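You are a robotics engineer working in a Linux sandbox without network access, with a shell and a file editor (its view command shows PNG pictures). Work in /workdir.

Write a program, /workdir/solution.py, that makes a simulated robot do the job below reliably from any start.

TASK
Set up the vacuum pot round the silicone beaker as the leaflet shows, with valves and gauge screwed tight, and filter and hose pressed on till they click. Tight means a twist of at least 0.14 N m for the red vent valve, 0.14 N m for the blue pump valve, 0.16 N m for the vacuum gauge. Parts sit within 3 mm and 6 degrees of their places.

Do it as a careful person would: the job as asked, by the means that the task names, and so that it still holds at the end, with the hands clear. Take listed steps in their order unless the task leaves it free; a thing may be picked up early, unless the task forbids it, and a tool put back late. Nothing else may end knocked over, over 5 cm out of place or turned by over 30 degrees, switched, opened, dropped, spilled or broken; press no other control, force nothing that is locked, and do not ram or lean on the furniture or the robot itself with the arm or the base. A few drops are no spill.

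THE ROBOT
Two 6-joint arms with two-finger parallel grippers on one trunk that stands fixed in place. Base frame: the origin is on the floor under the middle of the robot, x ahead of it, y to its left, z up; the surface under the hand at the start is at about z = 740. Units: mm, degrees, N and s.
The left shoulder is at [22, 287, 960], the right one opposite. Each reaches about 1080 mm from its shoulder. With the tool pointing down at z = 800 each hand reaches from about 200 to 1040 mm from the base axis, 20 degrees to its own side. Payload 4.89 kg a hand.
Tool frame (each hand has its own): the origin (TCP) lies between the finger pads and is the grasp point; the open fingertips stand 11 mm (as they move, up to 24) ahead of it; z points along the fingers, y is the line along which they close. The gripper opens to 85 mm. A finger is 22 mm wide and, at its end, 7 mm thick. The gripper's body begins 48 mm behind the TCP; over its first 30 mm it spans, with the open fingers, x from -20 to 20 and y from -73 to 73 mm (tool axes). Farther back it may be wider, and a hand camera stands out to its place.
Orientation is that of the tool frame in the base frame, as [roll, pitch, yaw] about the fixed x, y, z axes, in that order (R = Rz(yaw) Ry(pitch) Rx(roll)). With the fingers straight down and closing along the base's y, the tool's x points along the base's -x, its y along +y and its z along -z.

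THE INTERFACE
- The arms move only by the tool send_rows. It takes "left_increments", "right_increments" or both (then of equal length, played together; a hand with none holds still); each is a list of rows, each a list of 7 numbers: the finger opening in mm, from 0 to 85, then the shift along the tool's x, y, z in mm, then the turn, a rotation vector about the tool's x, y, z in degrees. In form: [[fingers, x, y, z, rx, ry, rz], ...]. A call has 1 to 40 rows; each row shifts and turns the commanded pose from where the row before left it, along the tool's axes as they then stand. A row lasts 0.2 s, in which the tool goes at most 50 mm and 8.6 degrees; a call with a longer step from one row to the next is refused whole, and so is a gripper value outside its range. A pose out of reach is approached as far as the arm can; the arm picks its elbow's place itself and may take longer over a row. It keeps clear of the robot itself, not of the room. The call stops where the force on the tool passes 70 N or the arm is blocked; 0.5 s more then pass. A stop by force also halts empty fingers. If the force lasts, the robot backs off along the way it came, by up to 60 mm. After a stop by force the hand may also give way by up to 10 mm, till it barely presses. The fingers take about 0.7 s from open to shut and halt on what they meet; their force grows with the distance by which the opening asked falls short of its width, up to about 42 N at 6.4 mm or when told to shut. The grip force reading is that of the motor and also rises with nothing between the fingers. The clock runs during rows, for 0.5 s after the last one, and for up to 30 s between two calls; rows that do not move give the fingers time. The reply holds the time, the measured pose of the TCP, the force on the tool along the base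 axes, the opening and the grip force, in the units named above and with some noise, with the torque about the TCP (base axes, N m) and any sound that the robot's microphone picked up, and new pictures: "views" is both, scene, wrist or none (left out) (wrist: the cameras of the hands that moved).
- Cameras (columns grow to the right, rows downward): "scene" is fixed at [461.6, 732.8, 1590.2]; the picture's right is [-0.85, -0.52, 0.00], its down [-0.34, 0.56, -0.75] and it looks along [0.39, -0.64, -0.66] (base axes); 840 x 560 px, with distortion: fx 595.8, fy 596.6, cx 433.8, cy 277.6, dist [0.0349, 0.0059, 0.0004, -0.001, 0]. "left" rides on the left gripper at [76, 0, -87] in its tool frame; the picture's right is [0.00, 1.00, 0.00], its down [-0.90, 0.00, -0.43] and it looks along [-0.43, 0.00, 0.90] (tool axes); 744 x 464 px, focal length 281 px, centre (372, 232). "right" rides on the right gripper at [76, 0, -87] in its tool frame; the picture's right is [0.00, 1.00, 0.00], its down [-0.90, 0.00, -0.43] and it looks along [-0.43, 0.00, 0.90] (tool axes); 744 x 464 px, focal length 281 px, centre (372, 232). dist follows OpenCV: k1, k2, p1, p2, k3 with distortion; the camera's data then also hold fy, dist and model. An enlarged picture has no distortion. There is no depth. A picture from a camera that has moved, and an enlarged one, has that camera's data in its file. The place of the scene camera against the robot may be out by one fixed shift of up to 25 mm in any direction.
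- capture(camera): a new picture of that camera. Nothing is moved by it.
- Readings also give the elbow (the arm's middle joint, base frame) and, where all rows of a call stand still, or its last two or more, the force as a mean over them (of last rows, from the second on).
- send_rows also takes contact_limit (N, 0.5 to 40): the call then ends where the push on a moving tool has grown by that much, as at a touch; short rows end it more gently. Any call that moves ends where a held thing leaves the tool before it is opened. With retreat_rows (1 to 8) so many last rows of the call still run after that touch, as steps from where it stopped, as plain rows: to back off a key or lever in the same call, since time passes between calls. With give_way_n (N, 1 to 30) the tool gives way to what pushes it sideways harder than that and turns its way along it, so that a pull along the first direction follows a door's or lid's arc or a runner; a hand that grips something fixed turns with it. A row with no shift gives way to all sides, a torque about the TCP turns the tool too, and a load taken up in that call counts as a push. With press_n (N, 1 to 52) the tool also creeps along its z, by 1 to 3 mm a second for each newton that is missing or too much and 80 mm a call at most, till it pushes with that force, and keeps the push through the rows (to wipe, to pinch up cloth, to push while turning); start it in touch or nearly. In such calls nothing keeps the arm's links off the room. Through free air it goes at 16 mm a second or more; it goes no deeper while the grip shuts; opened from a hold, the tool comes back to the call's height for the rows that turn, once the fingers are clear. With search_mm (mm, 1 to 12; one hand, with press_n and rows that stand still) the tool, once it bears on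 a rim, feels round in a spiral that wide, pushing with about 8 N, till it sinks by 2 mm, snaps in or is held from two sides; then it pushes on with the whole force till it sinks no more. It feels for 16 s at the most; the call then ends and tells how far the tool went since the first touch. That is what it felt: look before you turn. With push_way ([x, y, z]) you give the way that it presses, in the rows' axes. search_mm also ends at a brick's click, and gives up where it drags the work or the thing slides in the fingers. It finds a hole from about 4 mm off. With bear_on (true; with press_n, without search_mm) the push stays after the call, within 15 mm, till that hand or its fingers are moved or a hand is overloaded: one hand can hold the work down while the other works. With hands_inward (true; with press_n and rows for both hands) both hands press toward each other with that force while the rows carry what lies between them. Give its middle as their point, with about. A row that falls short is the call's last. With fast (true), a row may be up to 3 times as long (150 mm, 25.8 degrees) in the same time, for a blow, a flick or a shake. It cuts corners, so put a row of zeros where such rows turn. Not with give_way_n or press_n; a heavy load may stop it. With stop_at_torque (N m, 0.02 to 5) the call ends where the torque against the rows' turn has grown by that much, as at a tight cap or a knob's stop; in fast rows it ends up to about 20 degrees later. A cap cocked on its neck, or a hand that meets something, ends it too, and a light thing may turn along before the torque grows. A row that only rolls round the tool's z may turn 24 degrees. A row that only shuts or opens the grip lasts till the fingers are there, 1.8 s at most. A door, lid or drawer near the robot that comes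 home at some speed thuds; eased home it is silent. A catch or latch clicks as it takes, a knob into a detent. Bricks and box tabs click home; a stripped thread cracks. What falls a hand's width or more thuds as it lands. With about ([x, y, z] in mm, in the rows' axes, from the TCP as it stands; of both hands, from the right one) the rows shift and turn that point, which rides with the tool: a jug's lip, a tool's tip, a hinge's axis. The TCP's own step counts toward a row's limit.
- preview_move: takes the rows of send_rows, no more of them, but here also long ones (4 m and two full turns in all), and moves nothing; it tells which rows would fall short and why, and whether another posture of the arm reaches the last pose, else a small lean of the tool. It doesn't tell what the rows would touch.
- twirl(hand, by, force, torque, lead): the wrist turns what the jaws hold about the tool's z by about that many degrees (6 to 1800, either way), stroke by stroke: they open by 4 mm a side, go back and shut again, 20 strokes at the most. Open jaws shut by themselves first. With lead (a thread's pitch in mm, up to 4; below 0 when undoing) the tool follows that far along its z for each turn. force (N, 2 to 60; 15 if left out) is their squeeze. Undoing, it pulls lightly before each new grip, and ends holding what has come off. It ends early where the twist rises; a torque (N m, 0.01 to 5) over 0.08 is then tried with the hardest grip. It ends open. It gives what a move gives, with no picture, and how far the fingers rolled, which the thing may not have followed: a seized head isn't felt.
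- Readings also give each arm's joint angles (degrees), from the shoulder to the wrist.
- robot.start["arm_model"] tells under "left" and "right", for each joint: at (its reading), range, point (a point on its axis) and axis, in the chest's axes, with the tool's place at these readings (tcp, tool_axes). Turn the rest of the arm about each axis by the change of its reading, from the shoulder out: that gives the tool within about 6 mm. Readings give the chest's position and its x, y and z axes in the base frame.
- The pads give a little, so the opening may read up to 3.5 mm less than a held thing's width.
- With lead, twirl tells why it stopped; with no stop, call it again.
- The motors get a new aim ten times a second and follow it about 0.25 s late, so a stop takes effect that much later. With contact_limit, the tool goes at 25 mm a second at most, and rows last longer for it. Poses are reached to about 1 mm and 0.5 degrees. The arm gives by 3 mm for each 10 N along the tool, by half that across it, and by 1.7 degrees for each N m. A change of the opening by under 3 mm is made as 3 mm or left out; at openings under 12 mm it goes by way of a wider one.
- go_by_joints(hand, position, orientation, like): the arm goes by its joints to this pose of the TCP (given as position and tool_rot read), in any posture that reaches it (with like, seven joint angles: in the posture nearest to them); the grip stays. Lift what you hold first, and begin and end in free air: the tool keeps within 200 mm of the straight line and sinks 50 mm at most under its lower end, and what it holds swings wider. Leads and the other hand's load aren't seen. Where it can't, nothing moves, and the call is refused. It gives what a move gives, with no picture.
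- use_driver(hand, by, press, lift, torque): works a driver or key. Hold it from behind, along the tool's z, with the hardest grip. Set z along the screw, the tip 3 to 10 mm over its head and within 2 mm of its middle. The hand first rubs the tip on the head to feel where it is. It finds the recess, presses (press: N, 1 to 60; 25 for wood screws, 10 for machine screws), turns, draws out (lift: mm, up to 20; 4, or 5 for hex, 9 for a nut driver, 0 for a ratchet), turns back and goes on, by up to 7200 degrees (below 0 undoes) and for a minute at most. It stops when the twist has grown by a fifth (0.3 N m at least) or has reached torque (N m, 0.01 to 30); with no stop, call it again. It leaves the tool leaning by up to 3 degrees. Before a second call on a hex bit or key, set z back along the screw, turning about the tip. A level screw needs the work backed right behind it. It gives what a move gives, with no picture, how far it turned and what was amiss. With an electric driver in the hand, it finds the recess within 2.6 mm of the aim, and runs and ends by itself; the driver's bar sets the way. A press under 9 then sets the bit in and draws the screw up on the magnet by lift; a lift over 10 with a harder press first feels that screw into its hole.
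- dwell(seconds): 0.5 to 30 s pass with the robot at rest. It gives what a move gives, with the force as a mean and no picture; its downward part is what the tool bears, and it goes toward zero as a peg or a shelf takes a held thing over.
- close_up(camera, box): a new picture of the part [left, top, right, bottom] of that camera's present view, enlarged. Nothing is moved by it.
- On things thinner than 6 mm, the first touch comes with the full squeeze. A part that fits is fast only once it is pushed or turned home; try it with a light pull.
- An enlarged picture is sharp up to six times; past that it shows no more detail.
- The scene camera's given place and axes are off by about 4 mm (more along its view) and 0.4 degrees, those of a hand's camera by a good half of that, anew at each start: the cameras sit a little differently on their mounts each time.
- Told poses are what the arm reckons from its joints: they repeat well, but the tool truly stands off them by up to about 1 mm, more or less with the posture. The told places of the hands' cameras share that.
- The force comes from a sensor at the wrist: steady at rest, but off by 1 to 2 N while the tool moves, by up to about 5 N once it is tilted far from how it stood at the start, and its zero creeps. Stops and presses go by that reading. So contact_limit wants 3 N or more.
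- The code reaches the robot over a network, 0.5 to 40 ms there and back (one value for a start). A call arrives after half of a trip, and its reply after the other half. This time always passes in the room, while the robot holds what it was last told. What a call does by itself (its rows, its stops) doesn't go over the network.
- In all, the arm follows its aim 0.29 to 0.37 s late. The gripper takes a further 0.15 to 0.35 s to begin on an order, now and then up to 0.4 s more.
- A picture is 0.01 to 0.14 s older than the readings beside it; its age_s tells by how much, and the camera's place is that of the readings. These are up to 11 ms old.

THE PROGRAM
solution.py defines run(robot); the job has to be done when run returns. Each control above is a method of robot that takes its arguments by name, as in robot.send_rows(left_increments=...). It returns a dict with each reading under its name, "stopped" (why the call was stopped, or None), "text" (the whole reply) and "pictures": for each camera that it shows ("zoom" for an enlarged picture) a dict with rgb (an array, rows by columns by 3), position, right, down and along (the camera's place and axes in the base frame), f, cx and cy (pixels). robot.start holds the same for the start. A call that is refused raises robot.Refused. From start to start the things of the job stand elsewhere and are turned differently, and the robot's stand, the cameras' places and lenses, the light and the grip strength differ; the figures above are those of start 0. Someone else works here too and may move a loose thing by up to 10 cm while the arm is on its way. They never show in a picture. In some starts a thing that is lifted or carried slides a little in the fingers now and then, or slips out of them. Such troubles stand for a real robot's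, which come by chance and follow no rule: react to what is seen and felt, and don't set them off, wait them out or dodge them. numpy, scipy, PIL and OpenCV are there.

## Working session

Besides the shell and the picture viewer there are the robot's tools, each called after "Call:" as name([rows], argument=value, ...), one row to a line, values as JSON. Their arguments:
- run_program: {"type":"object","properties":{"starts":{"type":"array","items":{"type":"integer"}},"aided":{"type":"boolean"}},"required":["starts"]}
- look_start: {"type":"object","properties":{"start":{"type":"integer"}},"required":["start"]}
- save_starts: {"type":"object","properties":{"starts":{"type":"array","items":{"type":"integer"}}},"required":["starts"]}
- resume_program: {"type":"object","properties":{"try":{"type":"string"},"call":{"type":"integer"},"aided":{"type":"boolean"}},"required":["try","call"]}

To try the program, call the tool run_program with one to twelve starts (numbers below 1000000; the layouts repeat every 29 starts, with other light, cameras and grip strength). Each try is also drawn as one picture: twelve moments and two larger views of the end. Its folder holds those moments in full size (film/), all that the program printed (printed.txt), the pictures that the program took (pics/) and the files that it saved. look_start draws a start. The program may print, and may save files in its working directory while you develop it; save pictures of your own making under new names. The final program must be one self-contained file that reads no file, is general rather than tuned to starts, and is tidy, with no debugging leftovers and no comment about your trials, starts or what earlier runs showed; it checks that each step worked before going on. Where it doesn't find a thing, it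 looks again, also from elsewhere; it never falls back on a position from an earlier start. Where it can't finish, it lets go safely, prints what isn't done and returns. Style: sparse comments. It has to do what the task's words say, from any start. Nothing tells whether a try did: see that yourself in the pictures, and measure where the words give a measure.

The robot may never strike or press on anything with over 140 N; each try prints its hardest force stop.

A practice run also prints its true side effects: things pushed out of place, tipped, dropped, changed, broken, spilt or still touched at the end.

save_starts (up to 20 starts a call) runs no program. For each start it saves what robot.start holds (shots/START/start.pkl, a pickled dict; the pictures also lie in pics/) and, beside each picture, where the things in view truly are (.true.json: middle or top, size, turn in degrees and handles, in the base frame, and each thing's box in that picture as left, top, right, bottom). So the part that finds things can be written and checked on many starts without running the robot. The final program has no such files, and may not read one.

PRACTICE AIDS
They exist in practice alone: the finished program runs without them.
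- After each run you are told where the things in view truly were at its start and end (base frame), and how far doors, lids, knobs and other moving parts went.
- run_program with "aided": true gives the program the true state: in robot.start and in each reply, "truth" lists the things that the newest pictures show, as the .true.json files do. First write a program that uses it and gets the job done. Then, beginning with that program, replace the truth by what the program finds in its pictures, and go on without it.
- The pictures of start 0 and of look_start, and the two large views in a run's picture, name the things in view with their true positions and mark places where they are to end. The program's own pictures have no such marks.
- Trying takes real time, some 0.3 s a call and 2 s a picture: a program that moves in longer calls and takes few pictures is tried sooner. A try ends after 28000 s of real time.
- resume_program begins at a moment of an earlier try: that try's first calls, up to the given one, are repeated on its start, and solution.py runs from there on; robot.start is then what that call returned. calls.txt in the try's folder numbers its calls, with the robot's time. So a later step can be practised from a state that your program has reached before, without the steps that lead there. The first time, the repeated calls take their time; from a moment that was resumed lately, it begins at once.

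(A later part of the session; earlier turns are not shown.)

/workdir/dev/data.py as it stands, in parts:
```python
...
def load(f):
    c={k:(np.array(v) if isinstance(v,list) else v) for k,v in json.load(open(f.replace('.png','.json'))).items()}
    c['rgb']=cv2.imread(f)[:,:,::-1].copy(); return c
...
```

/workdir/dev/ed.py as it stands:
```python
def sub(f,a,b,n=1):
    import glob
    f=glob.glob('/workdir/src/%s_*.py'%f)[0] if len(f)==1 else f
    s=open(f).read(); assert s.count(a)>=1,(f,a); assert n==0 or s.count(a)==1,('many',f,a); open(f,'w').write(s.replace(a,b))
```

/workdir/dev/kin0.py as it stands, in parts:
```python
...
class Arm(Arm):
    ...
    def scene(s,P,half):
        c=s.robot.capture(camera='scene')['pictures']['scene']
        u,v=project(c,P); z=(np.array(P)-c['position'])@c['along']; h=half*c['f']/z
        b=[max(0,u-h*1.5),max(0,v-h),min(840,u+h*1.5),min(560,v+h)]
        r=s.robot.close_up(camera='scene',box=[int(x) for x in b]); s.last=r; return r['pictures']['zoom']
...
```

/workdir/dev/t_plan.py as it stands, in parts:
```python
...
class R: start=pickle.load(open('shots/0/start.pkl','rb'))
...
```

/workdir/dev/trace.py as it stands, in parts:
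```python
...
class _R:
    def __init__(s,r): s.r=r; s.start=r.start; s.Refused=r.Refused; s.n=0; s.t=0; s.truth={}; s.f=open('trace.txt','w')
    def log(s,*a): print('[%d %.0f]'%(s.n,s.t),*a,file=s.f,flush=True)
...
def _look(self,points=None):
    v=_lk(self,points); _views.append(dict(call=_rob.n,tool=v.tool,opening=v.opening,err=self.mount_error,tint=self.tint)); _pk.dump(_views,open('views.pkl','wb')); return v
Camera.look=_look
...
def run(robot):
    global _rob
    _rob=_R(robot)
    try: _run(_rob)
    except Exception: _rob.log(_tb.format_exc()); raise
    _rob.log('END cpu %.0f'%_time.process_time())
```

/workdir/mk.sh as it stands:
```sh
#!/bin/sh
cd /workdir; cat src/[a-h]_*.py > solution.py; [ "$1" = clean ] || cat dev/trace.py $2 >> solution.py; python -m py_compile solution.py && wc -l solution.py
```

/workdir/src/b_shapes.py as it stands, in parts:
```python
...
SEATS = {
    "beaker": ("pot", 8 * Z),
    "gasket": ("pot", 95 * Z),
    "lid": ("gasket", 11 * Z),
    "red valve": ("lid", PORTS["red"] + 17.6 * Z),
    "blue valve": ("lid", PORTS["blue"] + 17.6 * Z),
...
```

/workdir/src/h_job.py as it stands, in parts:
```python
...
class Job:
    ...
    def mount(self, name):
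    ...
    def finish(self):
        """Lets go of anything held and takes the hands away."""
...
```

```bash
cd /workdir && cat src/g_plan.py; cat runs/032_start96/trace.txt | cut -c1-200 | head -250
```

```text
# ---------------------------------------------------------------- planning

STANDOFF, SHORT_STANDOFF, LIFT = 50.0, 30.0, 30.0
SWING = 8
HOSE_REACH = 460.0


@dataclass
class Hold:
    """Where along a part's axis the pads go, how low their tips reach, and the part's width there."""
    at: float
    floor: float
    width: float
    opening: float
    squeeze: float = 0.0


VALVE_STANDING, VALVE_LYING = Hold(27, 17, 26.8, 42), Hold(26, 2.5, 26.8, 42)
STANDING_HOLDS = {
    "beaker": Hold(70, 52, 55, 72, 50), "gasket": Hold(11, 4, 18, 36), "lid": Hold(27, 18.5, 31.4, 50),
    "red valve": VALVE_STANDING, "blue valve": VALVE_STANDING, "gauge": Hold(29, 21, 46.6, 62),
    "filter": Hold(12, 4, 18.7, 34), "coupler": Hold(20, 8, 18.7, 34)}
LYING_HOLDS = {
    "red valve": VALVE_LYING, "blue valve": VALVE_LYING,
    "filter": Hold(13, 2.5, 18.7, 32), "coupler": Hold(10.3, 2.5, 18.7, 32)}


@dataclass
class Grasp:
    """The tool's pose in the part's resting frame."""
    tool: np.ndarray
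    hold: Hold
    cost: float


@dataclass
class Plan:
    cost: float
    arm: Arm = None
    grasp: Grasp = None
    goal: np.ndarray = None
    final: bool = True


def pinch(R, point, floor, width):
    """The tool's pose with the pads' middle through point and their lowest corner at the height floor."""
    depth = (point[2] - floor - 11 * abs(R[2, 0])) / -R[2, 2]
    return pose(R, point + (depth - fingertip(width)) * R[:, 2])


def grasps_of(name, T):
    if stands(T):
        hold = STANDING_HOLDS[name]
        directions = range(0, 360, 180 if name == "coupler" else 15)
        for towards, lean, offset in product(directions, (0, 15, 30), (88, -88) if name == "gasket" else (0,)):
            point = hold.at * Z + offset * heading(towards + 90)
            yield Grasp(pinch(leaning(towards, lean), point, hold.floor, hold.width), hold, lean / 25)
        return
    across, size = LYING_HOLDS[name], height_of(name)
    lengthways = Hold(size / 2, across.floor, size, size + 16)
    for towards, lean, high in product((0, 180, 90, -90), (0, 15, 30, 45), (True, False)):
        hold = lengthways if towards % 180 else across
        if lean or high:
            point = hold.at * X - 18 * (1 / np.cos(np.radians(lean)) - 1) * heading(towards)
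            tool = pinch(leaning(towards, lean, high), point, hold.floor - radius_of(name), hold.width)
            cost = (hold is lengthways) + (45 - lean) / 90
            yield Grasp(tool, hold, cost)
            yield Grasp(tool, replace(hold, opening=hold.width + 7), cost + 1.5)


class Planner:
    def __init__(self, scene, arms):
        self.scene, self.arms = scene, arms
        self.failed, self.tried = [], []

    def room(self, arm, without=()):
        other = next(each for each in self.arms if each is not arm)
        return Room(self.scene.table, np.vstack([self.scene.spheres(without), other.spheres(other.parking)]))

    def effort(self, arm, tools, room, opening, lift, standoff=STANDOFF):
        """The cost of working at each of these poses; inf where the arm can't."""
        needed = tools, backed(tools, standoff / 2), backed(tools, standoff), shifted(tools, lift * Z)
        cost = sum(map(arm.strain, needed)) / 4
        for T in needed:
            left = np.isfinite(cost)
            if left.any():
                gap = arm.clearance(T[left], room, opening, tips_to_table=20)
                cost[left] += np.where(gap > 1.0, 2 / gap.clip(1.0, 25), np.inf)
        return cost

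    def clutter_cost(self, tool, opening):
        """How much hose or other low things lie under the fingers."""
        local = apply(np.linalg.inv(tool), self.scene.low)
        local = local[np.linalg.norm(local, axis=1) < 150]
        local[:, 1] = abs(local[:, 1])
        boxes = hand_boxes(opening)
        gaps = box_distance(local[:, None], boxes[:, 0], boxes[:, 1]).min(1)
        return min(6.0, 0.6 * ramp(-gaps, -5, 0).sum())

    def picks(self, name, T):
        """Ways to take the part from this pose, the best first."""
        grasps, found = list(grasps_of(name, T)), []
        for arm in self.arms:
            room = self.room(arm, [name])
            for opening in {grasp.hold.opening for grasp in grasps}:
                group = [grasp for grasp in grasps if grasp.hold.opening == opening]
                tools = resting(T) @ np.array([grasp.tool for grasp in group])
                for grasp, tool, cost in zip(group, tools, self.effort(arm, tools, room, opening, 70)):
                    if np.isfinite(cost):
                        tried = sum(length((tool - other)[:3] * [40, 40, 40, 1]) < 25 for other in self.failed)
                        found.append(Plan(cost + grasp.cost + 3 * tried + self.clutter_cost(tool, opening), arm, grasp))
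        return sorted(found, key=lambda plan: plan.cost)

    def goal_for(self, arm, name, start, T, opening, goals, costs, bound=np.inf):
        """The best of the goals for a part that is at T when the tool is at start."""
        tools = goals @ np.linalg.inv(T) @ start
        costs = costs + np.linalg.norm(turn_vector(tools[:, :3, :3] @ start[:3, :3].T), axis=1) / 360
        camera_height = tools[:, 2, :3] @ CAMERA_PLACE
        left = np.flatnonzero((costs < bound) & (tools[:, 2, 2] < 0.1) & (camera_height > -5))
        if not len(left):
            return np.inf, None
        room = self.room(arm, [name])
        costs = costs[left] + self.effort(arm, tools[left], room, opening, hover_of(name))
        for cost, i in sorted(zip(costs, left)):
            if cost < bound and (name != "coupler" or self.leads_hose(arm, room, start, T, goals[i])):
                return cost, goals[i]
        return np.inf, None

    def leads_hose(self, arm, room, start, T, goal):
        """Whether the coupler can go from T to the goal without a loop in the hose."""
        swing, in_hand = wrap(azimuth(goal[:3, 0]) - azimuth(T[:3, 0])), np.linalg.inv(start) @ T
        start, end = shifted(start, LIFT * Z), shifted(goal @ np.linalg.inv(in_hand), hover_of("coupler") * Z)
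        rolls = arm.solve(between(start, end, 15, 5))[0][:, 5]
        if abs(swing) > 170 or abs(self.scene.winding(T) + swing) > 125 or abs(np.diff(rolls)).max(initial=0) > 90:
            return False
        return arm.route(start, end, self.hose_detours(arm, start, end)[:12], room, 20, spheres_of("coupler", in_hand), False) is not None

    def hose_detours(self, arm, start, goal):
        """Stops for the coupler that don't pull on the hose and that draw it out from under the pot's handle."""
        scene, rising = self.scene, goal[2, 3] >= start[2, 3]
        turns = between(*((start, goal) if rising else (goal, start)), 15, 5)[:, :3, :3]
        low, high = sorted((start[:3, 3], goal[:3, 3]), key=lambda point: point[2])
        root, pot = scene.hose_root(), scene.poses["pot"][:3, 3]
        bottom, top = scene.table + 60, max(high[2], scene.table + 60)
        places = np.vstack([low] + [low + distance * heading(np.arange(0, 360, 30)) for distance in (60, 120, 180, 240)])
        places[:, 2] = top
        ways = np.linalg.norm(places[:, None] - [low, high, root], axis=2)
        costs = (ways[:, 0] + ways[:, 1]) / 150 + (ways[:, 2] - max(length(low - root), length(high - root), HOSE_REACH)).clip(0) / 10
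        beside = scene.hose[np.linalg.norm((scene.hose - pot)[:, :2], axis=1) < 130] - pot
        if len(beside):
            costs += 2 * ramp((pot - places) @ heading(azimuth(beside.mean(0))), -190, -100)
        found = []
        for first, last, height in [*product((0, 0.5), (0.5, 1), [bottom]), (0, 0, top), (0.5, 0.5, top), (1, 1, top)]:
            shares = np.int32(np.linspace(first, last, 5) * (len(turns) - 1))
            climbs = pose(turns[shares], places[:, None] - np.linspace(top - height, 0, 5)[:, None] * Z)
            strains = arm.strain(climbs.reshape(-1, 4, 4)).reshape(-1, 5).mean(1)
            found += zip(costs + strains + 0.3 * (height == top), climbs[:, [0, -1] if rising else [-1, 0]])
        direct = [[]] if length((high - low)[:2]) < 60 else []
        return direct + [list(stops) for cost, stops in sorted(found, key=lambda way: way[0]) if np.isfinite(cost)]

    def move(self, name, T, goals, costs, bound=np.inf):
        """The best way to bring the part from T to one of the goals."""
        chosen = Plan(bound)
        for pick in self.picks(name, T):
            cost, goal = self.goal_for(pick.arm, name, resting(T) @ pick.grasp.tool, T, pick.grasp.hold.opening,
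                                       goals, costs + pick.cost, chosen.cost)
            if cost < chosen.cost:
                chosen = replace(pick, cost=cost, goal=goal)
        return chosen

    def seats(self, name):
        """The poses in which the part may go on, and what speaks against each."""
        yaws = np.arange(0.0, 360, 15)
        costs = 0 * yaws
        if name == "lid":
            handles = azimuth(self.scene.poses["pot"][:3, 0]) + np.array([0, 180])
            wanted = azimuth(self.scene.hose_root() - self.scene.seat(name)) - 15
            yaws = handles[np.argsort(abs(wrap(handles - wanted)))[:1]]
            costs = np.zeros(1)
        elif name == "coupler":
            yaws = yaws[abs(wrap(yaws - 90)) > 20] + azimuth(self.scene.poses["lid"][:3, 1])
            span = self.scene.hose_root() - self.scene.seat(name)
            astray = abs(wrap(yaws - azimuth(span)))
            costs = np.r_[0, 0.7 + astray[1:] / 90] + (length(span) + 0.9 * astray - HOSE_REACH - 40).clip(0) / 20
        return upright(self.scene.seat(name), yaws), costs

    def free_spots(self, name):
        """Bare places on the table among the things, each with room round it."""
        scene = self.scene
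        spheres = scene.spheres([name])
        points = np.float32([T[:2, 3] for T in scene.poses.values()] + scene.first_places)
        cells = np.zeros(GRID.shape[:2], np.uint8)
        cv2.fillConvexPoly(cells, cv2.convexHull(np.int32((points - GRID[0, 0, :2]) / CELL)[:, ::-1].copy()), 1)
        free = 1 - cv2.morphologyEx(np.uint8(scene.busy), cv2.MORPH_OPEN, disc(2))
        for x, y, _, radius in spheres:
            cv2.circle(free, (round((y - GRID[0, 0, 1]) / CELL), round((x - GRID[0, 0, 0]) / CELL)), round(radius / CELL), 0, -1)
        spare = CELL * cv2.distanceTransform(free, cv2.DIST_L2, 5) * cv2.erode(cells, disc(24)) - max(radius_of(name), height_of(name) / 2)
        reach = np.min([np.linalg.norm((GRID - arm.base)[..., :2], axis=2) for arm in self.arms], 0)
        away = np.linalg.norm((GRID - scene.poses[name][:3, 3])[..., :2], axis=2)
        if name == "coupler":
            spare *= np.linalg.norm((GRID - scene.hose_root())[..., :2], axis=2) < HOSE_REACH
        values = 400 + spare.clip(0, 50) - 0.2 * (reach - 700).clip(0) - (0.3 if name == "coupler" else 0.1) * away
        return peaks(values * (spare > 8), scene.table, 0, 8, apart=80)

    @staticmethod
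    def put_downs(name, T, spot):
        """Poses at a spot on the table for a part that rests as in T."""
        turned = upright((0 if stands(T) else radius_of(name)) * Z, np.arange(0.0, 360, 45)) @ shifted(T, -T[:3, 3])
        return shifted(turned, spot - turned[:, :3, 2] * [1, 1, 0] * height_of(name) / 2)

    def bring(self, name):
        """A plan that brings the part to its seat or, failing that, to a better place on the table."""
        T, seats = self.scene.poses[name], self.seats(name)
        chosen, detour = self.move(name, T, *seats), 6.0 if name == "coupler" else 4.0
        for spot in self.free_spots(name) if chosen.cost > detour + 2 else ():
            for goal in self.put_downs(name, T, spot):
                first = self.move(name, T, goal[None], np.array([detour]), chosen.cost)
                if first.arm and distance_between(name, T, goal) > 25:
                    # The hose turns the coupler part of the way back.
                    back = 0.35 * (name == "coupler") * wrap(azimuth(T[:3, 0]) - azimuth(goal[:3, 0]))
                    left = about(middle_of(name, goal), back * Z) @ goal
                    total = first.cost + abs(back) / 40 + self.move(name, left, *seats, min(3 * detour, chosen.cost - first.cost)).cost
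                    if total < chosen.cost - 0.01:
                        chosen = replace(first, cost=total, final=False)
            if chosen.cost < detour + 4:
                break
        if not chosen.arm:
            raise Trouble(f"no way to take the {name}")
        return chosen

    def stroke(self, name, tool_at, opening, counts):
        """The arm and its best run of clear poses clockwise round the part, as from the part's foot."""
        runs, round_axis = [], upright(0 * Z, np.arange(0.0, -720, -SWING))
        for arm, lean in product(self.arms, (0, 12, 25)):
            tools = round_axis @ tool_at(lean)
            cost = self.effort(arm, shifted(tools, self.scene.poses[name][:3, 3]), self.room(arm, [name]), opening, 10, SHORT_STANDOFF)
            cost += 0.3 * arm.parked + lean / 8 + self.tried.count((name, arm, lean))
            for count in counts:
                means = np.convolve(cost, np.ones(count), "valid") / count
                first = means.argmin()
                runs.append((means[first] + counts[0] / count, arm, lean, tools[first:first + count]))
        cost, arm, lean, tools = min(runs, key=lambda run: run[0])
        self.tried.append((name, arm, lean))
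        if not np.isfinite(cost):
            raise Trouble(f"no way to get at the {name}")
        return arm, tools


def hover_of(name):
    return 125.0 if name == "beaker" else 70.0
[45 48] table 877.1 [(True, array([ 2. ,  1.8, -0.7])), (True, array([-1.8, -0.7,  3.6]))]
[45 48]   0.56 gasket [937.4 278.3 877.1] yaw 0 tilt 0.0 TRUE [935.0, 277.0] 878.0 y-87.0 t0
[45 48]   0.62 lid [691.4 327.7 876.7] yaw 116 tilt 0.0 TRUE [688.0, 327.0] 878.0 y116.0 t0
[45 48]   0.59 pot [776.7  29.9 876.3] yaw 90 tilt 0.0 TRUE [775.0, 30.0] 878.0 y-90.0 t0
[45 48]   0.66 blue valve [656.8 -40.4 890.4] yaw 81 tilt 89.9 TRUE [654.0, -43.0] 878.0 y-99.0 t90
[45 48]   0.68 coupler [ 755.8 -247.1  886. ] yaw -28 tilt 88.7 TRUE [753.0, -252.0] 878.0 y61.0 t90
[45 48]   0.78 red valve [ 785.6 -186.4  890.7] yaw 29 tilt 90.1 TRUE [786.0, -186.0] 878.0 y-151.0 t90
[45 48]   0.57 gauge [ 715.7 -134.7  877.2] yaw 0 tilt 0.0 TRUE [716.0, -134.0] 878.0 y-67.0 t0
[45 48]   0.95 filter [ 775.1 -117.1  886.7] yaw 101 tilt 90.2 TRUE [775.0, -117.0] 878.0 y101.0 t90
[45 48]   0.74 beaker [ 641.2 -236.8  877.3] yaw 0 tilt 0.0 TRUE [641.0, -236.0] 878.0 y56.0 t0
[45 48] PLAN beaker  left 1.4 w 55 72 pick lean 15 tw 90 hi place lean 15 tw 90 hi yaw 0
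[50 63]   locate 0.66 0.66 by [-0.  -0.1  3.2] beaker [ 641.2 -236.9  880.5] yaw 0 tilt 0.0 TRUE [641.0, -236.0] 878.0 y56.0 t0
[54 70]   took 0.69 shown 0.68 [-0.3  0.1  0.9] 0.3 w 56.6 beaker [ 640.7 -237.1  880.4] yaw 0 tilt 0.0 TRUE [640.0, -236.0] 907.0 y56.0 t0 F [ 0.1 -0.2 -1.4]
[57 79]   held 0.64 [ 0.6 -0.4 -0.3] 0.1  beaker [ 777.5   30.  1009.8] yaw -0 tilt 0.1 TRUE [777.0, 31.0] 1007.0 y56.0 t0
< truncated lines 267-314 >
...True 0.26 by [-0.1 -0.4  0.1] seat [779.4  28.5 982.5] gasket [779.4  28.5 971.5] yaw -3 tilt 0.0 TRUE [777.0, 29.0] 973.0 y-89.0 t0
[159 267]   held 0.71 [ 0.4 -0.4  0.4] 0.4 SLID lid [779.7  28.  997.8] yaw -90 tilt 0.4 TRUE [778.0, 29.0] 997.0 y-89.0 t2
[159 267]   support True 0.40 by [-0.3  0.1  0.2] seat [779.1  28.6 982.7] gasket [779.1  28.6 971.7] yaw -3 tilt 0.0 TRUE [777.0, 29.0] 973.0 y-89.0 t0
[161 272]   lower [-0.3  0.8 -1. ] F [-0.2  0.7  0.8]
[168 280]   support True 0.49 by [ 0.1 -0.4 -0.2] seat [779.2  28.2 982.5] gasket [779.2  28.2 971.5] yaw -3 tilt 0.0 TRUE [777.0, 29.0] 973.0 y-89.0 t0
[168 280]   inspect 0.49 0.58 0.57 off [0.2 1.2 0.5] lid [779.3  29.5 983. ] yaw -89 tilt 0.0 TRUE [777.0, 30.0] 984.0 y-89.0 t0
[168 280] DONE lid cpu 56
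[168 280] PLAN red valve  right 2.5 w 26.8 42 pick lean 15 tw 29 lo place lean 75 tw -180 hi yaw 180
[173 293]   locate 0.75 0.75 by [-0.  -0.2 -0.2] red valve [ 785.5 -186.5  890.9] yaw 29 tilt 89.8 TRUE [786.0, -186.0] 878.0 y-151.0 t90
[177 301]   took 0.65 shown 0.65 [ 0. -0.  0.] 0.0 w 26.9 red valve [ 785.9 -185.9  890.8] yaw 29 tilt 89.7 TRUE [785.0, -186.0] 907.0 y-62.0 t90 F [ 0.3  1.6 -0.3]
[182 324]   held 0.64 [-0.7 -0.2  0.2] 0.1  red valve [ 777.5   89.4 1071. ] yaw -180 tilt 0.2 TRUE [777.0, 90.0] 1071.0 y-179.0 t0
[182 324]   support True 0.73 0.68 by [-1.4  0.8 -0.4] seat [ 777.    90.2 1000.2] lid [778.2  30.2 982.6] yaw -89 tilt 0.0 TRUE [777.0, 30.0] 984.0 y-89.0 t0
[186 329]   held 0.64 [-0.5 -0.3  0.1] 0.1  red valve [ 776.9   90.3 1017. ] yaw -180 tilt 0.2 TRUE [777.0, 91.0] 1016.0 y-179.0 t0
[186 329]   support True 0.71 0.99 by [ 0.3 -0.1 -0. ] seat [ 777.3   90.1 1000.2] lid [777.8  30.1 982.6] yaw -89 tilt 0.0 TRUE [777.0, 30.0] 984.0 y-89.0 t0
[188 333]   lower [ 0.6  3.  10.2] F [-0.3  0.1  1.5]
[190 337]   lower [ 0.3 -0.   6.7] F [0.5 0.1 2.1]
[193 341] STROKE red valve left 31 lean 0 tw 120 hi
[202 369]   support True 0.51 0.66 by [-0.5  1.2  0.2] seat [ 776.8   91.3 1000.4] lid [777.7  31.3 982.8] yaw -89 tilt 0.0 TRUE [777.0, 31.0] 984.0 y-90.0 t0
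[202 369]   inspect 0.51 0.66 0.46 0.46 off [-0.3  0.8  3. ] red valve [ 776.5   92.1 1003.4] yaw 180 tilt 0.0 TRUE [777.0, 91.0] 1006.0 y-179.0 t0
[207 385]   stroke True False zero 0.03 twist -0.03 F [-0.1  0.   0.1] w 26.9 z 3.0
[213 406]   stroke True False zero 0.01 twist 0.00 F [ 0.9 -0.7  0.1] w 26.9 z 2.1
[219 424]   stroke True False zero 0.02 twist -0.01 F [ 0.6 -0.1 -0.7] w 26.9 z 1.2
[225 446]   stroke True False zero -0.01 twist 0.02 F [ 0.2 -0.8 -1.7] w 26.9 z 0.3
[230 460]     > left ['stopped in row 14 (left hand): the torque grew by the amount asked; the commanded pose is now the measured one'] F [ 0.5  0.1 -0.2] w 26.9
[239 469]   stroke False True zero -0.01 twist 0.20 F [ 0.6 -0.1 -0.3] w 26.9 z -0.6
[242 473] DONE red valve cpu 63
[242 473] PLAN blue valve SHUNT [680.2 180.  891. ] right 6.4 w 26.8 42 pick lean 45 tw -99 lo place lean 45 tw -144 lo yaw -139
[247 495]   locate 0.78 0.78 by [-2.5  0.7  0.1] blue valve [654.7 -39.7 891. ] yaw 81 tilt 90.4 TRUE [654.0, -43.0] 878.0 y-99.0 t90
[251 502]   took 0.72 shown 0.68 [-0.1 -0.3 -0.1] 0.1 w 26.9 blue valve [655.6 -38.9 891. ] yaw 79 tilt 90.5 TRUE [654.0, -43.0] 907.0 y80.0 t90 F [-0.1 -2.6 -0.9]
[256 530]   held 0.63 [0.  0.5 0. ] 0.2  blue valve [704.1 195.9 920.7] yaw 36 tilt 89.9 TRUE [700.0, 194.0] 907.0 y-146.0 t89
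[258 535]   lower [ -98.5  208.5 -109.5] F [0.5 0.2 2. ]
[261 539]   ok put_down None
[261 539]   !! put_on the blue valve now lies where it is easier to take
[261 539] PLAN blue valve  left 1.1 w 26.8 42 pick lean 45 tw 36 hi place lean 45 tw -165 lo yaw -165
[266 550]   locate 0.73 0.73 by [-7.   1.9 -0.1] blue valve [694.6 198.4 890.9] yaw 38 tilt 89.8 TRUE [694.0, 198.0] 874.0 y128.0 t90
[267 555]   reached [ 1.1 -0.2  0.5]
[270 558]   took 0.73 shown 0.69 [0.2 0.  0.2] 0.0 w 26.9 blue valve [694.3 198.3 890.9] yaw 38 tilt 89.8 TRUE [694.0, 198.0] 903.0 y128.0 t90 F [-1.4 -0.6 -1.9]
[274 571]   held 0.52 [-0.6 -0.  -0.6] 0.2  blue valve [ 778.9  -30.2 1070.3] yaw -165 tilt 0.1 TRUE [778.0, -31.0] 1069.0 y171.0 t0
[274 571]   support True 0.73 0.94 by [-1.4  3.2  2. ] seat [ 777.2  -25.4 1002.4] lid [778.7  34.5 984.8] yaw -91 tilt 0.0 TRUE [775.0, 32.0] 984.0 y-91.0 t0
[278 576]   held 0.62 [-0.9  0.  -0.9] 0.1  blue valve [ 777.3  -25.7 1018.9] yaw -165 tilt 0.1 TRUE [776.0, -27.0] 1018.0 y171.0 t0
[278 576]   support True 0.69 0.98 by [-0.4 -0.4  0.5] seat [ 776.8  -25.8 1002.9] lid [778.2  34.1 985.3] yaw -91 tilt 0.0 TRUE [775.0, 32.0] 984.0 y-91.0 t0
[280 581]   lower [-1.1  3.9  7.6] F [-0.3  0.1  2. ]
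[282 585]   lower [0.7 0.5 7.8] F [ 0.2 -0.1  1.7]
[284 588]   lower [-1.4  0.7  7.7] F [0.  0.1 1.4]
[286 591]   lower [1.4 1.  7.5] F [0.5 0.  2.1]
[288 595]   lower [ 0.8 -0.6  7.8] F [ 0.2 -0.3  1.7]
[290 598]   lower [-0.6  1.8  7.7] F [0.  0.3 1.5]
[292 601]   lower [-0.9 -1.   7.6] F [ 0.4 -0.5  1.7]
[294 605]   lower [-1.5  1.2  7.5] F [ 0.7 -0.4  1.4]
[296 609]   lower [-2.3 -0.4  4.3] F [-0.2 -0.2  1.7]
[299 613] STROKE blue valve right 31 lean 0 tw 120 hi
[307 631]   support True 0.73 0.67 by [-3.  -1.1 -0.8] seat [ 773.8  -27.  1002.1] lid [774.4  33.  984.5] yaw -91 tilt 0.0 TRUE [775.0, 33.0] 984.0 y-91.0 t0
[307 631]   inspect 0.73 0.67 0.55 0.55 off [-0.4 -0.5  4.2] blue valve [ 773.5  -27.5 1006.3] yaw -164 tilt 0.0 TRUE [773.0, -27.0] 1006.0 y171.0 t0
[312 649]   stroke True False zero 0.01 twist 0.00 F [ 0.   0.3 -0.5] w 26.9 z 4.2
[318 670]   stroke True False zero -0.02 twist 0.05 F [-0.1  0.6 -1. ] w 26.5 z 3.3
[324 687]   stroke True False zero 0.02 twist -0.01 F [ 0.  -1.7  0.3] w 26.9 z 2.4
[330 704]   stroke True False zero 0.04 twist -0.02 F [ 0.4  0.5 -1. ] w 26.9 z 1.5
[335 717]     > right ['stopped in row 15 (right hand): the torque grew by the amount asked; the commanded pose is now the measured on'] F [0.2 0.4 0.3] w 26.5
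[342 724]   stroke False True zero 0.01 twist 0.23 F [-0.1  0.1 -0.1] w 26.5 z 0.6
[345 728] DONE blue valve cpu 84
[345 728] PLAN gauge  right 1.2 w 46.6 62 pick lean 15 tw -120 hi place lean 15 tw -120 hi yaw 0
[348 735]   locate 0.56 0.57 by [0.  0.2 0.2] gauge [ 715.7 -134.5  877.9] yaw 0 tilt 0.0 TRUE [716.0, -134.0] 878.0 y-67.0 t0
[352 744]   took 0.59 shown 0.67 [ 0.8  0.5 -1.9] 1.4 w 46.4 gauge [ 715.9 -134.8  877.9] yaw 0 tilt 0.0 TRUE [716.0, -134.0] 907.0 y-67.0 t0 F [-0.2 -1.3 -1.2]
[355 751]   held 0.69 [-0.9 -0.1  0.3] 0.9  gauge [ 775.    32.5 1089.5] yaw 0 tilt 0.0 TRUE [775.0, 33.0] 1089.0 y-67.0 t0
[355 751]   support True 0.60 0.31 by [ 0.7 -1.  -1.8] seat [ 775.1   32.1 1017.6] lid [775.1  32.1 982.6] yaw -91 tilt 0.0 TRUE [775.0, 33.0] 984.0 y-91.0 t0
[359 757]   held 0.70 [-0.8 -0.1  0. ] 0.3  gauge [ 775.5   33.1 1034.8] yaw 0 tilt 0.0 TRUE [776.0, 33.0] 1035.0 y-67.0 t0
[359 757]   support True 0.49 0.00 by [-0.1  0.2  0.4] seat [ 775.    32.2 1018. ] lid [775.   32.2 983. ] yaw -91 tilt 0.0 TRUE [775.0, 33.0] 984.0 y-91.0 t0
[361 761]   lower [ 2.9 -1.9  8.8] F [0.8 0.2 2. ]
[363 765]   lower [ 0.  -0.4  5.4] F [0.6 0.6 1.6]
[366 770] STROKE gauge left 31 lean 0 tw 112 hi
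[374 790]   support True 0.53 0.41 by [1.2 0.3 0.2] seat [ 776.1   32.5 1018.3] lid [776.1  32.5 983.3] yaw -91 tilt 0.0 TRUE [775.0, 32.0] 984.0 y-92.0 t0
[374 790]   inspect 0.53 0.41 0.65 0.64 off [-0.2  0.1  5.5] gauge [ 776.    32.6 1023.8] yaw 0 tilt 0.0 TRUE [775.0, 32.0] 1023.0 y-67.0 t0
[379 808]   stroke True False zero 0.00 twist 0.03 F [-0.5 -4.1  0.7] w 46.8 z 5.5
[385 830]   stroke True False zero 0.02 twist 0.01 F [ 0.4  0.3 -2.7] w 46.4 z 4.6
[391 852]   stroke True False zero 0.00 twist 0.04 F [-1.6  0.5 -0.3] w 46.8 z 3.7
[397 870]   stroke True False zero 0.01 twist 0.01 F [-0.1  1.   0. ] w 46.8 z 2.8
[402 879]     > left ['stopped in row 3 (left hand): the torque grew by the amount asked; the commanded pose is now the measured one'] F [ 0.1 -0.8  0. ] w 46.4
[462 941]   stroke False False zero -0.04 twist 0.10 F [-0.1 -1.3 -0.2] w 46.4 z 1.9
[467 950]     > left ['stopped in row 2 (left hand): the torque grew by the amount asked; the commanded pose is now the measured one'] F [ 0.6 -0.6 -0.5] w 46.4
[470 954]   stroke False True zero 0.03 twist 0.23 F [-0.1 -1.3 -0.1] w 46.4 z 5.6
[473 957] DONE gauge cpu 92
[473 957] PLAN filter SHUNT [ 743.  -162.   887.1] right 6.7 w 18.7 32 pick lean 45 tw -79 hi place lean 45 tw -34 hi yaw 141
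[478 975]   locate 0.87 0.87 by [-0.4  0.2 -0. ] filter [ 774.8 -116.8  887. ] yaw 101 tilt 90.2 TRUE [775.0, -117.0] 878.0 y101.0 t90
[482 982]   took 0.86 shown 0.86 [-0.  -0.   0.1] 0.1 w 18.7 filter [ 774.5 -116.8  887. ] yaw 101 tilt 90.0 TRUE [775.0, -117.0] 908.0 y17.0 t90 F [ 0.2 -0.7  0.1]
[485 986]   held 0.87 [-0.  -0.3  0. ] 0.1  filter [ 727.8 -151.8  917.2] yaw 146 tilt 90.2 TRUE [728.0, -152.0] 907.0 y71.0 t90
[487 991]   lower [ -34.  -255.  -153.4] F [0.  0.  1.6]
[490 995]   ok put_down None
[490 995]   !! put_on the filter now lies where it is easier to take
[490 995] PLAN filter  left 1.8 w 18.7 32 pick lean 45 tw 146 lo place lean 45 tw 75 hi yaw 75
[495 1007]   !! locate the filter has moved
[495 1007]   !! take the filter has moved
[495 1007]   !! put_on the filter has moved
[495 1007] PLAN filter  left 2.7 w 18.7 32 pick lean 15 tw 147 lo place lean 75 tw 120 hi yaw 120
[498 1012]   locate 0.70 0.70 by [-5.1  2.5 -0.2] filter [ 733.2 -149.5  887.7] yaw 146 tilt 90.3 TRUE [729.0, -149.0] 875.0 y56.0 t90
[502 1020]   took 0.67 shown 0.67 [0. 0. 0.] 0.0 w 18.7 filter [ 733.7 -148.5  887.7] yaw 146 tilt 90.2 TRUE [730.0, -148.0] 905.0 y56.0 t90 F [ 0.5 -0.9 -1.2]
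[506 1035]   held 0.54 [ 3.4 -1.  -0.8] 0.3 SLID filter [ 776.9   94.3 1114.7] yaw 120 tilt 0.1 TRUE [777.0, 95.0] 1112.0 y136.0 t0
[506 1035]   support False 0.26 by [0. 0. 0.] seat [ 776.5   93.3 1040.6] red valve [ 776.5   93.3 1000.9] yaw -1 tilt 0.0 TRUE [821.0, 72.0] 1002.0 y140.0 t0
[506 1035]   ok find_stack False
[506 1035]   !! put_on the pot is gone from its place
[511 1053]   held 0.82 [-3.2  1.2  0.7] 0.3 SLID filter [ 737.  -149.9  918.5] yaw 146 tilt 90.3 TRUE [734.0, -150.0] 906.0 y56.0 t90
[513 1058]   lower [ -27.7 -252.  -152.9] F [-0.1  0.   1. ]
[516 1062]   ok put_down None
[518 1068]     drift [-0.7 -1.7  4. ] [ 0.3 -0.  -0.2]
[522 1072]   ok find_stack True
[522 1072]   ok seek_stack None
[522 1072] PLAN filter SHUNT [ 738.1 -137.1  887.1] right 7.4 w 36.0 52.0 pick lean 45 tw -124 hi place lean 45 tw -34 hi yaw -132
[525 1085]   locate 0.86 0.87 by [-0.4  3.4  0.1] filter [ 733.2 -145.1  887.8] yaw 146 tilt 90.5 TRUE [733.0, -145.0] 874.0 y56.0 t90
[529 1092]   took 0.83 shown 0.84 [-0.  0.  0.] 0.1 w 35.9 filter [ 733.6 -145.4  887.8] yaw 146 tilt 90.6 TRUE [733.0, -145.0] 903.0 y57.0 t92 F [-0.6 -3.2 -1.2]
[532 1098]   held 0.84 [ 0.  -0.2  0.4] 0.1  filter [ 728.8 -152.3  916.5] yaw -124 tilt 90.0 TRUE [728.0, -153.0] 903.0 y146.0 t91
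[534 1103]   lower [ -82.4 -209.2 -153. ] F [0.1 0.1 1.4]
[537 1107]   ok put_down None
[537 1107]   !! put_on the filter now lies where it is easier to take
[537 1107] PLAN filter  right 1.4 w 18.7 32 pick lean 45 tw -124 hi place lean 45 tw -135 lo yaw -135
[542 1112]   !! locate the filter has moved
[542 1112]   !! take the filter has moved
[542 1112]   !! put_on the filter has moved
[542 1112] PLAN filter  right 1.4 w 18.7 32 pick lean 45 tw -124 hi place lean 45 tw -135 lo yaw -135
[545 1115]   locate 0.88 0.88 by [ 0.1  0.  -0.1] filter [ 737.8 -158.2  886.9] yaw -124 tilt 89.7 TRUE [737.0, -158.0] 875.0 y-35.0 t90
[549 1123]   took 0.60 shown 0.60 [-0.  0. -0.] 0.0 w 18.7 filter [ 737.9 -158.4  886.9] yaw -124 tilt 89.7 TRUE [738.0, -158.0] 904.0 y-35.0 t90 F [-0.7 -3.  -1.1]
[553 1142]   held 0.63 [-0.5  0.3 -0.4] 0.1  filter [ 821.    72.8 1110.1] yaw -135 tilt 0.1 TRUE [821.0, 72.0] 1110.0 y-159.0 t1
[553 1142]   support True 0.69 0.75 by [-0.  -0.   1.3] seat [ 820.9   72.3 1041.8] red valve [ 820.9   72.3 1002.1] yaw -50 tilt 0.0 TRUE [821.0, 72.0] 1002.0 y140.0 t0
[557 1146]   held 0.79 [-0.6  0.6 -0.6] 0.1  filter [ 821.4   72.7 1064.6] yaw -135 tilt 0.1 TRUE [821.0, 72.0] 1065.0 y-159.0 t1
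[557 1146]   support True 0.70 0.74 by [-0.3  0.  -0.1] seat [ 820.6   72.3 1041.7] red valve [ 820.6   72.3 1002. ] yaw -50 tilt 0.0 TRUE [821.0, 72.0] 1002.0 y140.0 t0
[559 1152]   lower [-4.2  4.5 13.6] F [-0.1  0.4  1.7]
[561 1158]   lower [ 0.5 -0.3  0.2] F [0.  0.2 3.3]
[565 1163]   pushed False [ 0.4 -0.2 -0. ] F [ 0.5 -2.8 14.3]
[572 1175]   support True 0.69 0.82 by [-0.1 -1.1 -0.8] seat [ 820.6   71.2 1040.9] red valve [ 820.6   71.2 1001.2] yaw -50 tilt 0.0 TRUE [821.0, 72.0] 1002.0 y140.0 t0
[572 1175]   inspect 0.69 0.82 0.70 0.72 off [-0.9  0.7  1.6] filter [ 819.7   71.9 1042.5] yaw -135 tilt 0.0 TRUE [820.0, 72.0] 1042.0 y-159.0 t0
[572 1175] STROKE filter left 1 lean 12 tw 136 hi
[577 1189]   support True 0.58 0.36 by [-0.  -0.   1.3] seat [ 820.5   71.1 1042.2] red valve [ 820.5   71.1 1002.5] yaw -49 tilt 0.0 TRUE [821.0, 72.0] 1002.0 y140.0 t0
[579 1197]     > left ['heard: snap'] F [ 1.7  0.4 30.9] w 0.0
[580 1199]   ok press None
[580 1199] DONE filter cpu 129
[580 1199] PLAN coupler  right 5.7 w 18.7 32 pick lean 30 tw -28 lo place lean 59 tw -174 hi yaw -93
[585 1214]   locate 0.63 0.63 by [-1.9  0.7  0.4] coupler [ 753.7 -246.8  886.8] yaw -29 tilt 89.5 TRUE [753.0, -252.0] 878.0 y61.0 t90
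[589 1222]   took 0.74 shown 0.74 [-0.  0. -0.] 0.1 w 18.7 coupler [ 753.7 -246.6  886.9] yaw -29 tilt 89.7 TRUE [753.0, -252.0] 908.0 y60.0 t90 F [0.5 2.1 0.7]
[592 1230]   held 0.60 [-0.4 -0.  -0.3] 0.2  coupler [ 731.1   -8.2 1113.4] yaw -93 tilt 0.4 TRUE [731.0, -13.0] 1114.0 y176.0 t1
[592 1230]   support True 0.72 0.71 by [-3.3  0.4  0.8] seat [ 727.9   -7.1 1044.3] blue valve [ 727.9   -7.1 1004.6] yaw -49 tilt 0.0 TRUE [730.0, -7.0] 1002.0 y132.0 t0
[596 1235]   held 0.63 [-0.4 -0.2 -0.3] 0.0  coupler [ 728.2   -6.8 1067.7] yaw -93 tilt 0.3 TRUE [727.0, -12.0] 1069.0 y176.0 t1
[596 1235]   support True 0.60 0.38 by [ 1.   0.1 -0.9] seat [ 728.9   -7.  1043.3] blue valve [ 728.9   -7.  1003.6] yaw -49 tilt 0.0 TRUE [730.0, -7.0] 1002.0 y132.0 t0
[598 1241]   lower [ 0.7  7.2 11. ] F [0.  0.3 1.9]
[600 1245]   lower [1.3 0.1 6. ] F [-0.1 -0.5  0.2]
[604 1252]   pushed False [ 1.8 -0.3 -2.6] F [ 0.7 -2.2 13.3]
[611 1260]   support True 0.68 0.35 by [ 0.8 -0.  -1.3] seat [ 729.7   -7.1 1042. ] blue valve [ 729.7   -7.1 1002.3] yaw -48 tilt 0.0 TRUE [730.0, -7.0] 1002.0 y132.0 t0
[611 1260]   inspect 0.68 0.35 0.58 0.59 off [ 1.7 -0.5  0.6] coupler [ 731.4   -7.6 1042.6] yaw -102 tilt 0.0 TRUE [730.0, -13.0] 1041.0 y167.0 t6
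[611 1260] STROKE coupler right 1 lean 0 tw -8 hi
[614 1271]   support True 0.74 0.37 by [ 0.2 -0.7  0.4] seat [ 729.9   -7.8 1042.3] blue valve [ 729.9   -7.8 1002.6] yaw -48 tilt 0.0 TRUE [730.0, -7.0] 1002.0 y132.0 t0
[616 1279]     > right ['heard: snap'] F [-2.9  3.  29.9] w 0.0
[617 1281]   ok press None
[617 1281] DONE coupler cpu 138
[619 1286] END cpu 138
```

```bash
cd /workdir && ls runs/032_start96 | head; sed -n '392,412p;455,474p' runs/032_start96/calls.txt | cut -c1-260
```

```text
calls.txt
film
film.png
pics
printed.txt
scene.pkl
scene121.pkl
scene144.pkl
scene168.pkl
scene242.pkl
392 853.2 s send_rows
393 857.1 s send_rows
394 859.3 s send_rows
395 860.4 s send_rows
396 868.7 s send_rows
397 869.8 s send_rows
398 871.1 s send_rows
399 875.1 s send_rows
400 877.1 s send_rows
401 878.2 s send_rows
402 879.3 s send_rows
403 880.5 s send_rows
404 881.4 s send_rows
405 882.5 s send_rows
406 883.4 s send_rows
407 884.5 s send_rows
408 885.4 s send_rows
409 886.5 s send_rows
410 887.4 s send_rows
411 888.5 s send_rows
412 889.4 s send_rows
455 934.5 s send_rows
456 935.4 s send_rows
457 936.5 s send_rows
458 937.4 s send_rows
459 938.5 s send_rows
460 939.4 s send_rows
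461 940.5 s send_rows
462 941.4 s send_rows
463 943.7 s send_rows
464 946.6 s send_rows
465 948.6 s send_rows
466 949.7 s send_rows
467 950.5 s send_rows
468 951.6 s send_rows
469 952.5 s send_rows
470 953.6 s send_rows
471 954.9 s send_rows
472 956.2 s send_rows
473 957.3 s send_rows
474 969.3 s send_rows
```

```bash
cd /workdir && ls -t dev | head -70; for f in dev/res*.py; do echo "== $f"; cat $f; done 2>/dev/null | head -80; ls runs/032_start96; ls runs/032_start96/pics | tail -30
```

```text
trace.py
t_plan.py
t_c.py
t_root.py
t_hose.py
t_held.py
tr.sh
ed.py
t_h.py
lib.py
pics.py
t_why2.py
t_why.py
t_det.py
t_or.py
t_bk.py
t_lid.py
e18.py
t_dims.py
t_cal2.py
t_pv.py
e17.py
e16b.py
e16.py
t_cal.py
t_fit.py
t_fing3.py
t_fing2.py
t_fing.py
data.py
e15.py
e14.py
e13.py
e12.py
dbg.py
hand.py
e11.py
e10.py
e9.py
e8.py
e7.py
e6.py
e5.py
e4.py
kin0.py
ortho.py
e3.py
base0.py
e2.py
mont.py
e1.py
== dev/res*.py
calls.txt
film
film.png
pics
printed.txt
scene.pkl
scene121.pkl
scene144.pkl
scene168.pkl
scene242.pkl
scene261.pkl
scene345.pkl
scene45.pkl
scene473.pkl
scene490.pkl
scene495.pkl
scene522.pkl
scene537.pkl
scene542.pkl
scene580.pkl
scene70.pkl
solution.py
trace.txt
views.pkl
597_zoom.json
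597_zoom.png
600_zoom.json
600_zoom.png
603_zoom.json
603_zoom.png
608_zoom.json
608_zoom.png
612_zoom.json
612_zoom.png
624_zoom.json
624_zoom.png
628_zoom.json
628_zoom.png
633_zoom.json
633_zoom.png
641_zoom.json
641_zoom.png
644_zoom.json
644_zoom.png
648_zoom.json
648_zoom.png
652_zoom.json
652_zoom.png
665_zoom.json
665_zoom.png
668_zoom.json
668_zoom.png
671_zoom.json
671_zoom.png
```

Call:
save_starts(starts=[96,87])

```text
shots/96: start.pkl, pics/000_scene.true.json, pics/000_right.true.json, pics/000_left.true.json
shots/87: start.pkl, pics/000_scene.true.json, pics/000_right.true.json, pics/000_left.true.json
```

```bash
cd /workdir && cat > dev/resume.py <<'EOF'

# ---- resume: settings in /workdir/dev/resume.txt = "RUN CALL LASTPART"
def run(robot):
    global _rob
    import os
    name,call,last=open('/workdir/dev/resume.txt').read().split()[:3]; call=int(call); d='/workdir/runs/'+name
    f=d+'/start.pkl' if os.path.exists(d+'/start.pkl') else '/workdir/shots/%s/start.pkl'%name.split('start')[1]
    first=_pk.load(open(f,'rb')); now=robot.start
    _rob=_R(robot); _rob.start=first; _rob.n=call
    job=Job(_rob)
    for arm in job.arms:
        arm.reply=now; arm.aim=arm.pose; arm.opening=min(85.,arm.width)
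    job.scene.__dict__.update(_pk.load(open(d+'/scene%d.pkl'%call,'rb')))
    for v in _pk.load(open(d+'/views.pkl','rb')):
        if 'arm' in v: c=job.cameras[job.arms[v['arm']=='right']]
        else: c=job.cameras[job.arms[int(v['tool'][1,3]<100)]] if v['call']<45 else None
        if c and v['tint'] is not None: c.mount_error,c.tint,c.calibrated=v['err'],v['tint'],True
    job.done=list(job.scene.built)
    try:
        for n in SEATS:
            job.mount(n)
            if n.split()[0]==last: break
    except Exception: _rob.log(_tb.format_exc())
    job.finish(); _rob.log('END')
EOF
python - <<'EOF'
import sys; sys.path.insert(0,'dev')
from ed import sub
sub('dev/trace.py',"dict(call=_rob.n,","dict(call=_rob.n,arm=self.arm.name,")
sub('dev/trace.py',"    _rob=_R(robot)\n","    _rob=_R(robot); _pk.dump(robot.start,open('start.pkl','wb'))\n")
sub('dev/trace.py',"            if x:\n","""            if k=='send_rows':
                a='left' if 'left_increments' in kw else 'right'; R=np.array(kw[a+'_increments'])
                print(s.n,a[0],len(R),'g%.0f'%R[-1,0],R[:,1:].sum(0),'|',np.array(r[a+'_position']),np.array(r[a+'_tool_rot']),'F',np.array(r[a+'_wrist_force']),'T',r[a+'_wrist_torque'],'w',r[a+'_gripper_width'],r[a+'_grasp_force'],file=s.g,flush=True)
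            if x:
""")
sub('dev/trace.py',"s.f=open('trace.txt','w')","s.f=open('trace.txt','w'); s.g=open('rows.txt','w')")
EOF
echo "032_start96 345 gauge" > dev/resume.txt; ./mk.sh x dev/resume.py
```

```text
1897 solution.py
```

Call:
resume_program(try="032_start96", call=345, aided=true)

```text
start 96: the program ran to its end; ended at 894 s after 67 calls; force stops 0; side effects: none; picture: runs/034_start96/film.png
truly, at the start (base frame, mm): vacuum pot middle [775.0, 30.0, 929.0], turned -90.0 degrees; silicone beaker middle [641.0, -236.0, 918.0], turned 56.0 degrees; rubber gasket middle [935.0, 277.0, 887.0], turned -87.0 degrees; acrylic lid middle [688.0, 327.0, 899.0], turned 116.0 degrees; red vent valve middle [786.0, -186.0, 891.0], turned -151.0 degrees; blue pump valve middle [654.0, -43.0, 891.0], turned -99.0 degrees; vacuum gauge middle [716.0, -134.0, 897.0], turned -67.0 degrees; air filter middle [775.0, -117.0, 887.0], turned 101.0 degrees; blue hose coupler middle [753.0, -252.0, 887.0], turned 61.0 degrees; gauge block middle [855.0, -170.0, 885.0], turned -90.0 degrees; long mould wall middle [806.0, -430.0, 777.0], turned 0.0 degrees
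truly, at the end (base frame, mm): vacuum pot middle [775.0, 30.0, 929.0], turned -90.0 degrees; silicone beaker middle [775.0, 29.0, 926.0], turned 56.0 degrees; rubber gasket middle [776.0, 32.0, 982.0], turned -91.0 degrees; acrylic lid middle [776.0, 33.0, 1005.0], turned -93.0 degrees; red vent valve middle [779.0, 93.0, 1029.0], turned -173.0 degrees; blue pump valve middle [773.0, -27.0, 1029.0], turned 178.0 degrees; vacuum gauge middle [776.0, 33.0, 1038.0], turned -56.0 degrees; air filter middle [775.0, -117.0, 887.0], turned 101.0 degrees; blue hose coupler middle [753.0, -252.0, 887.0], turned 61.0 degrees
```

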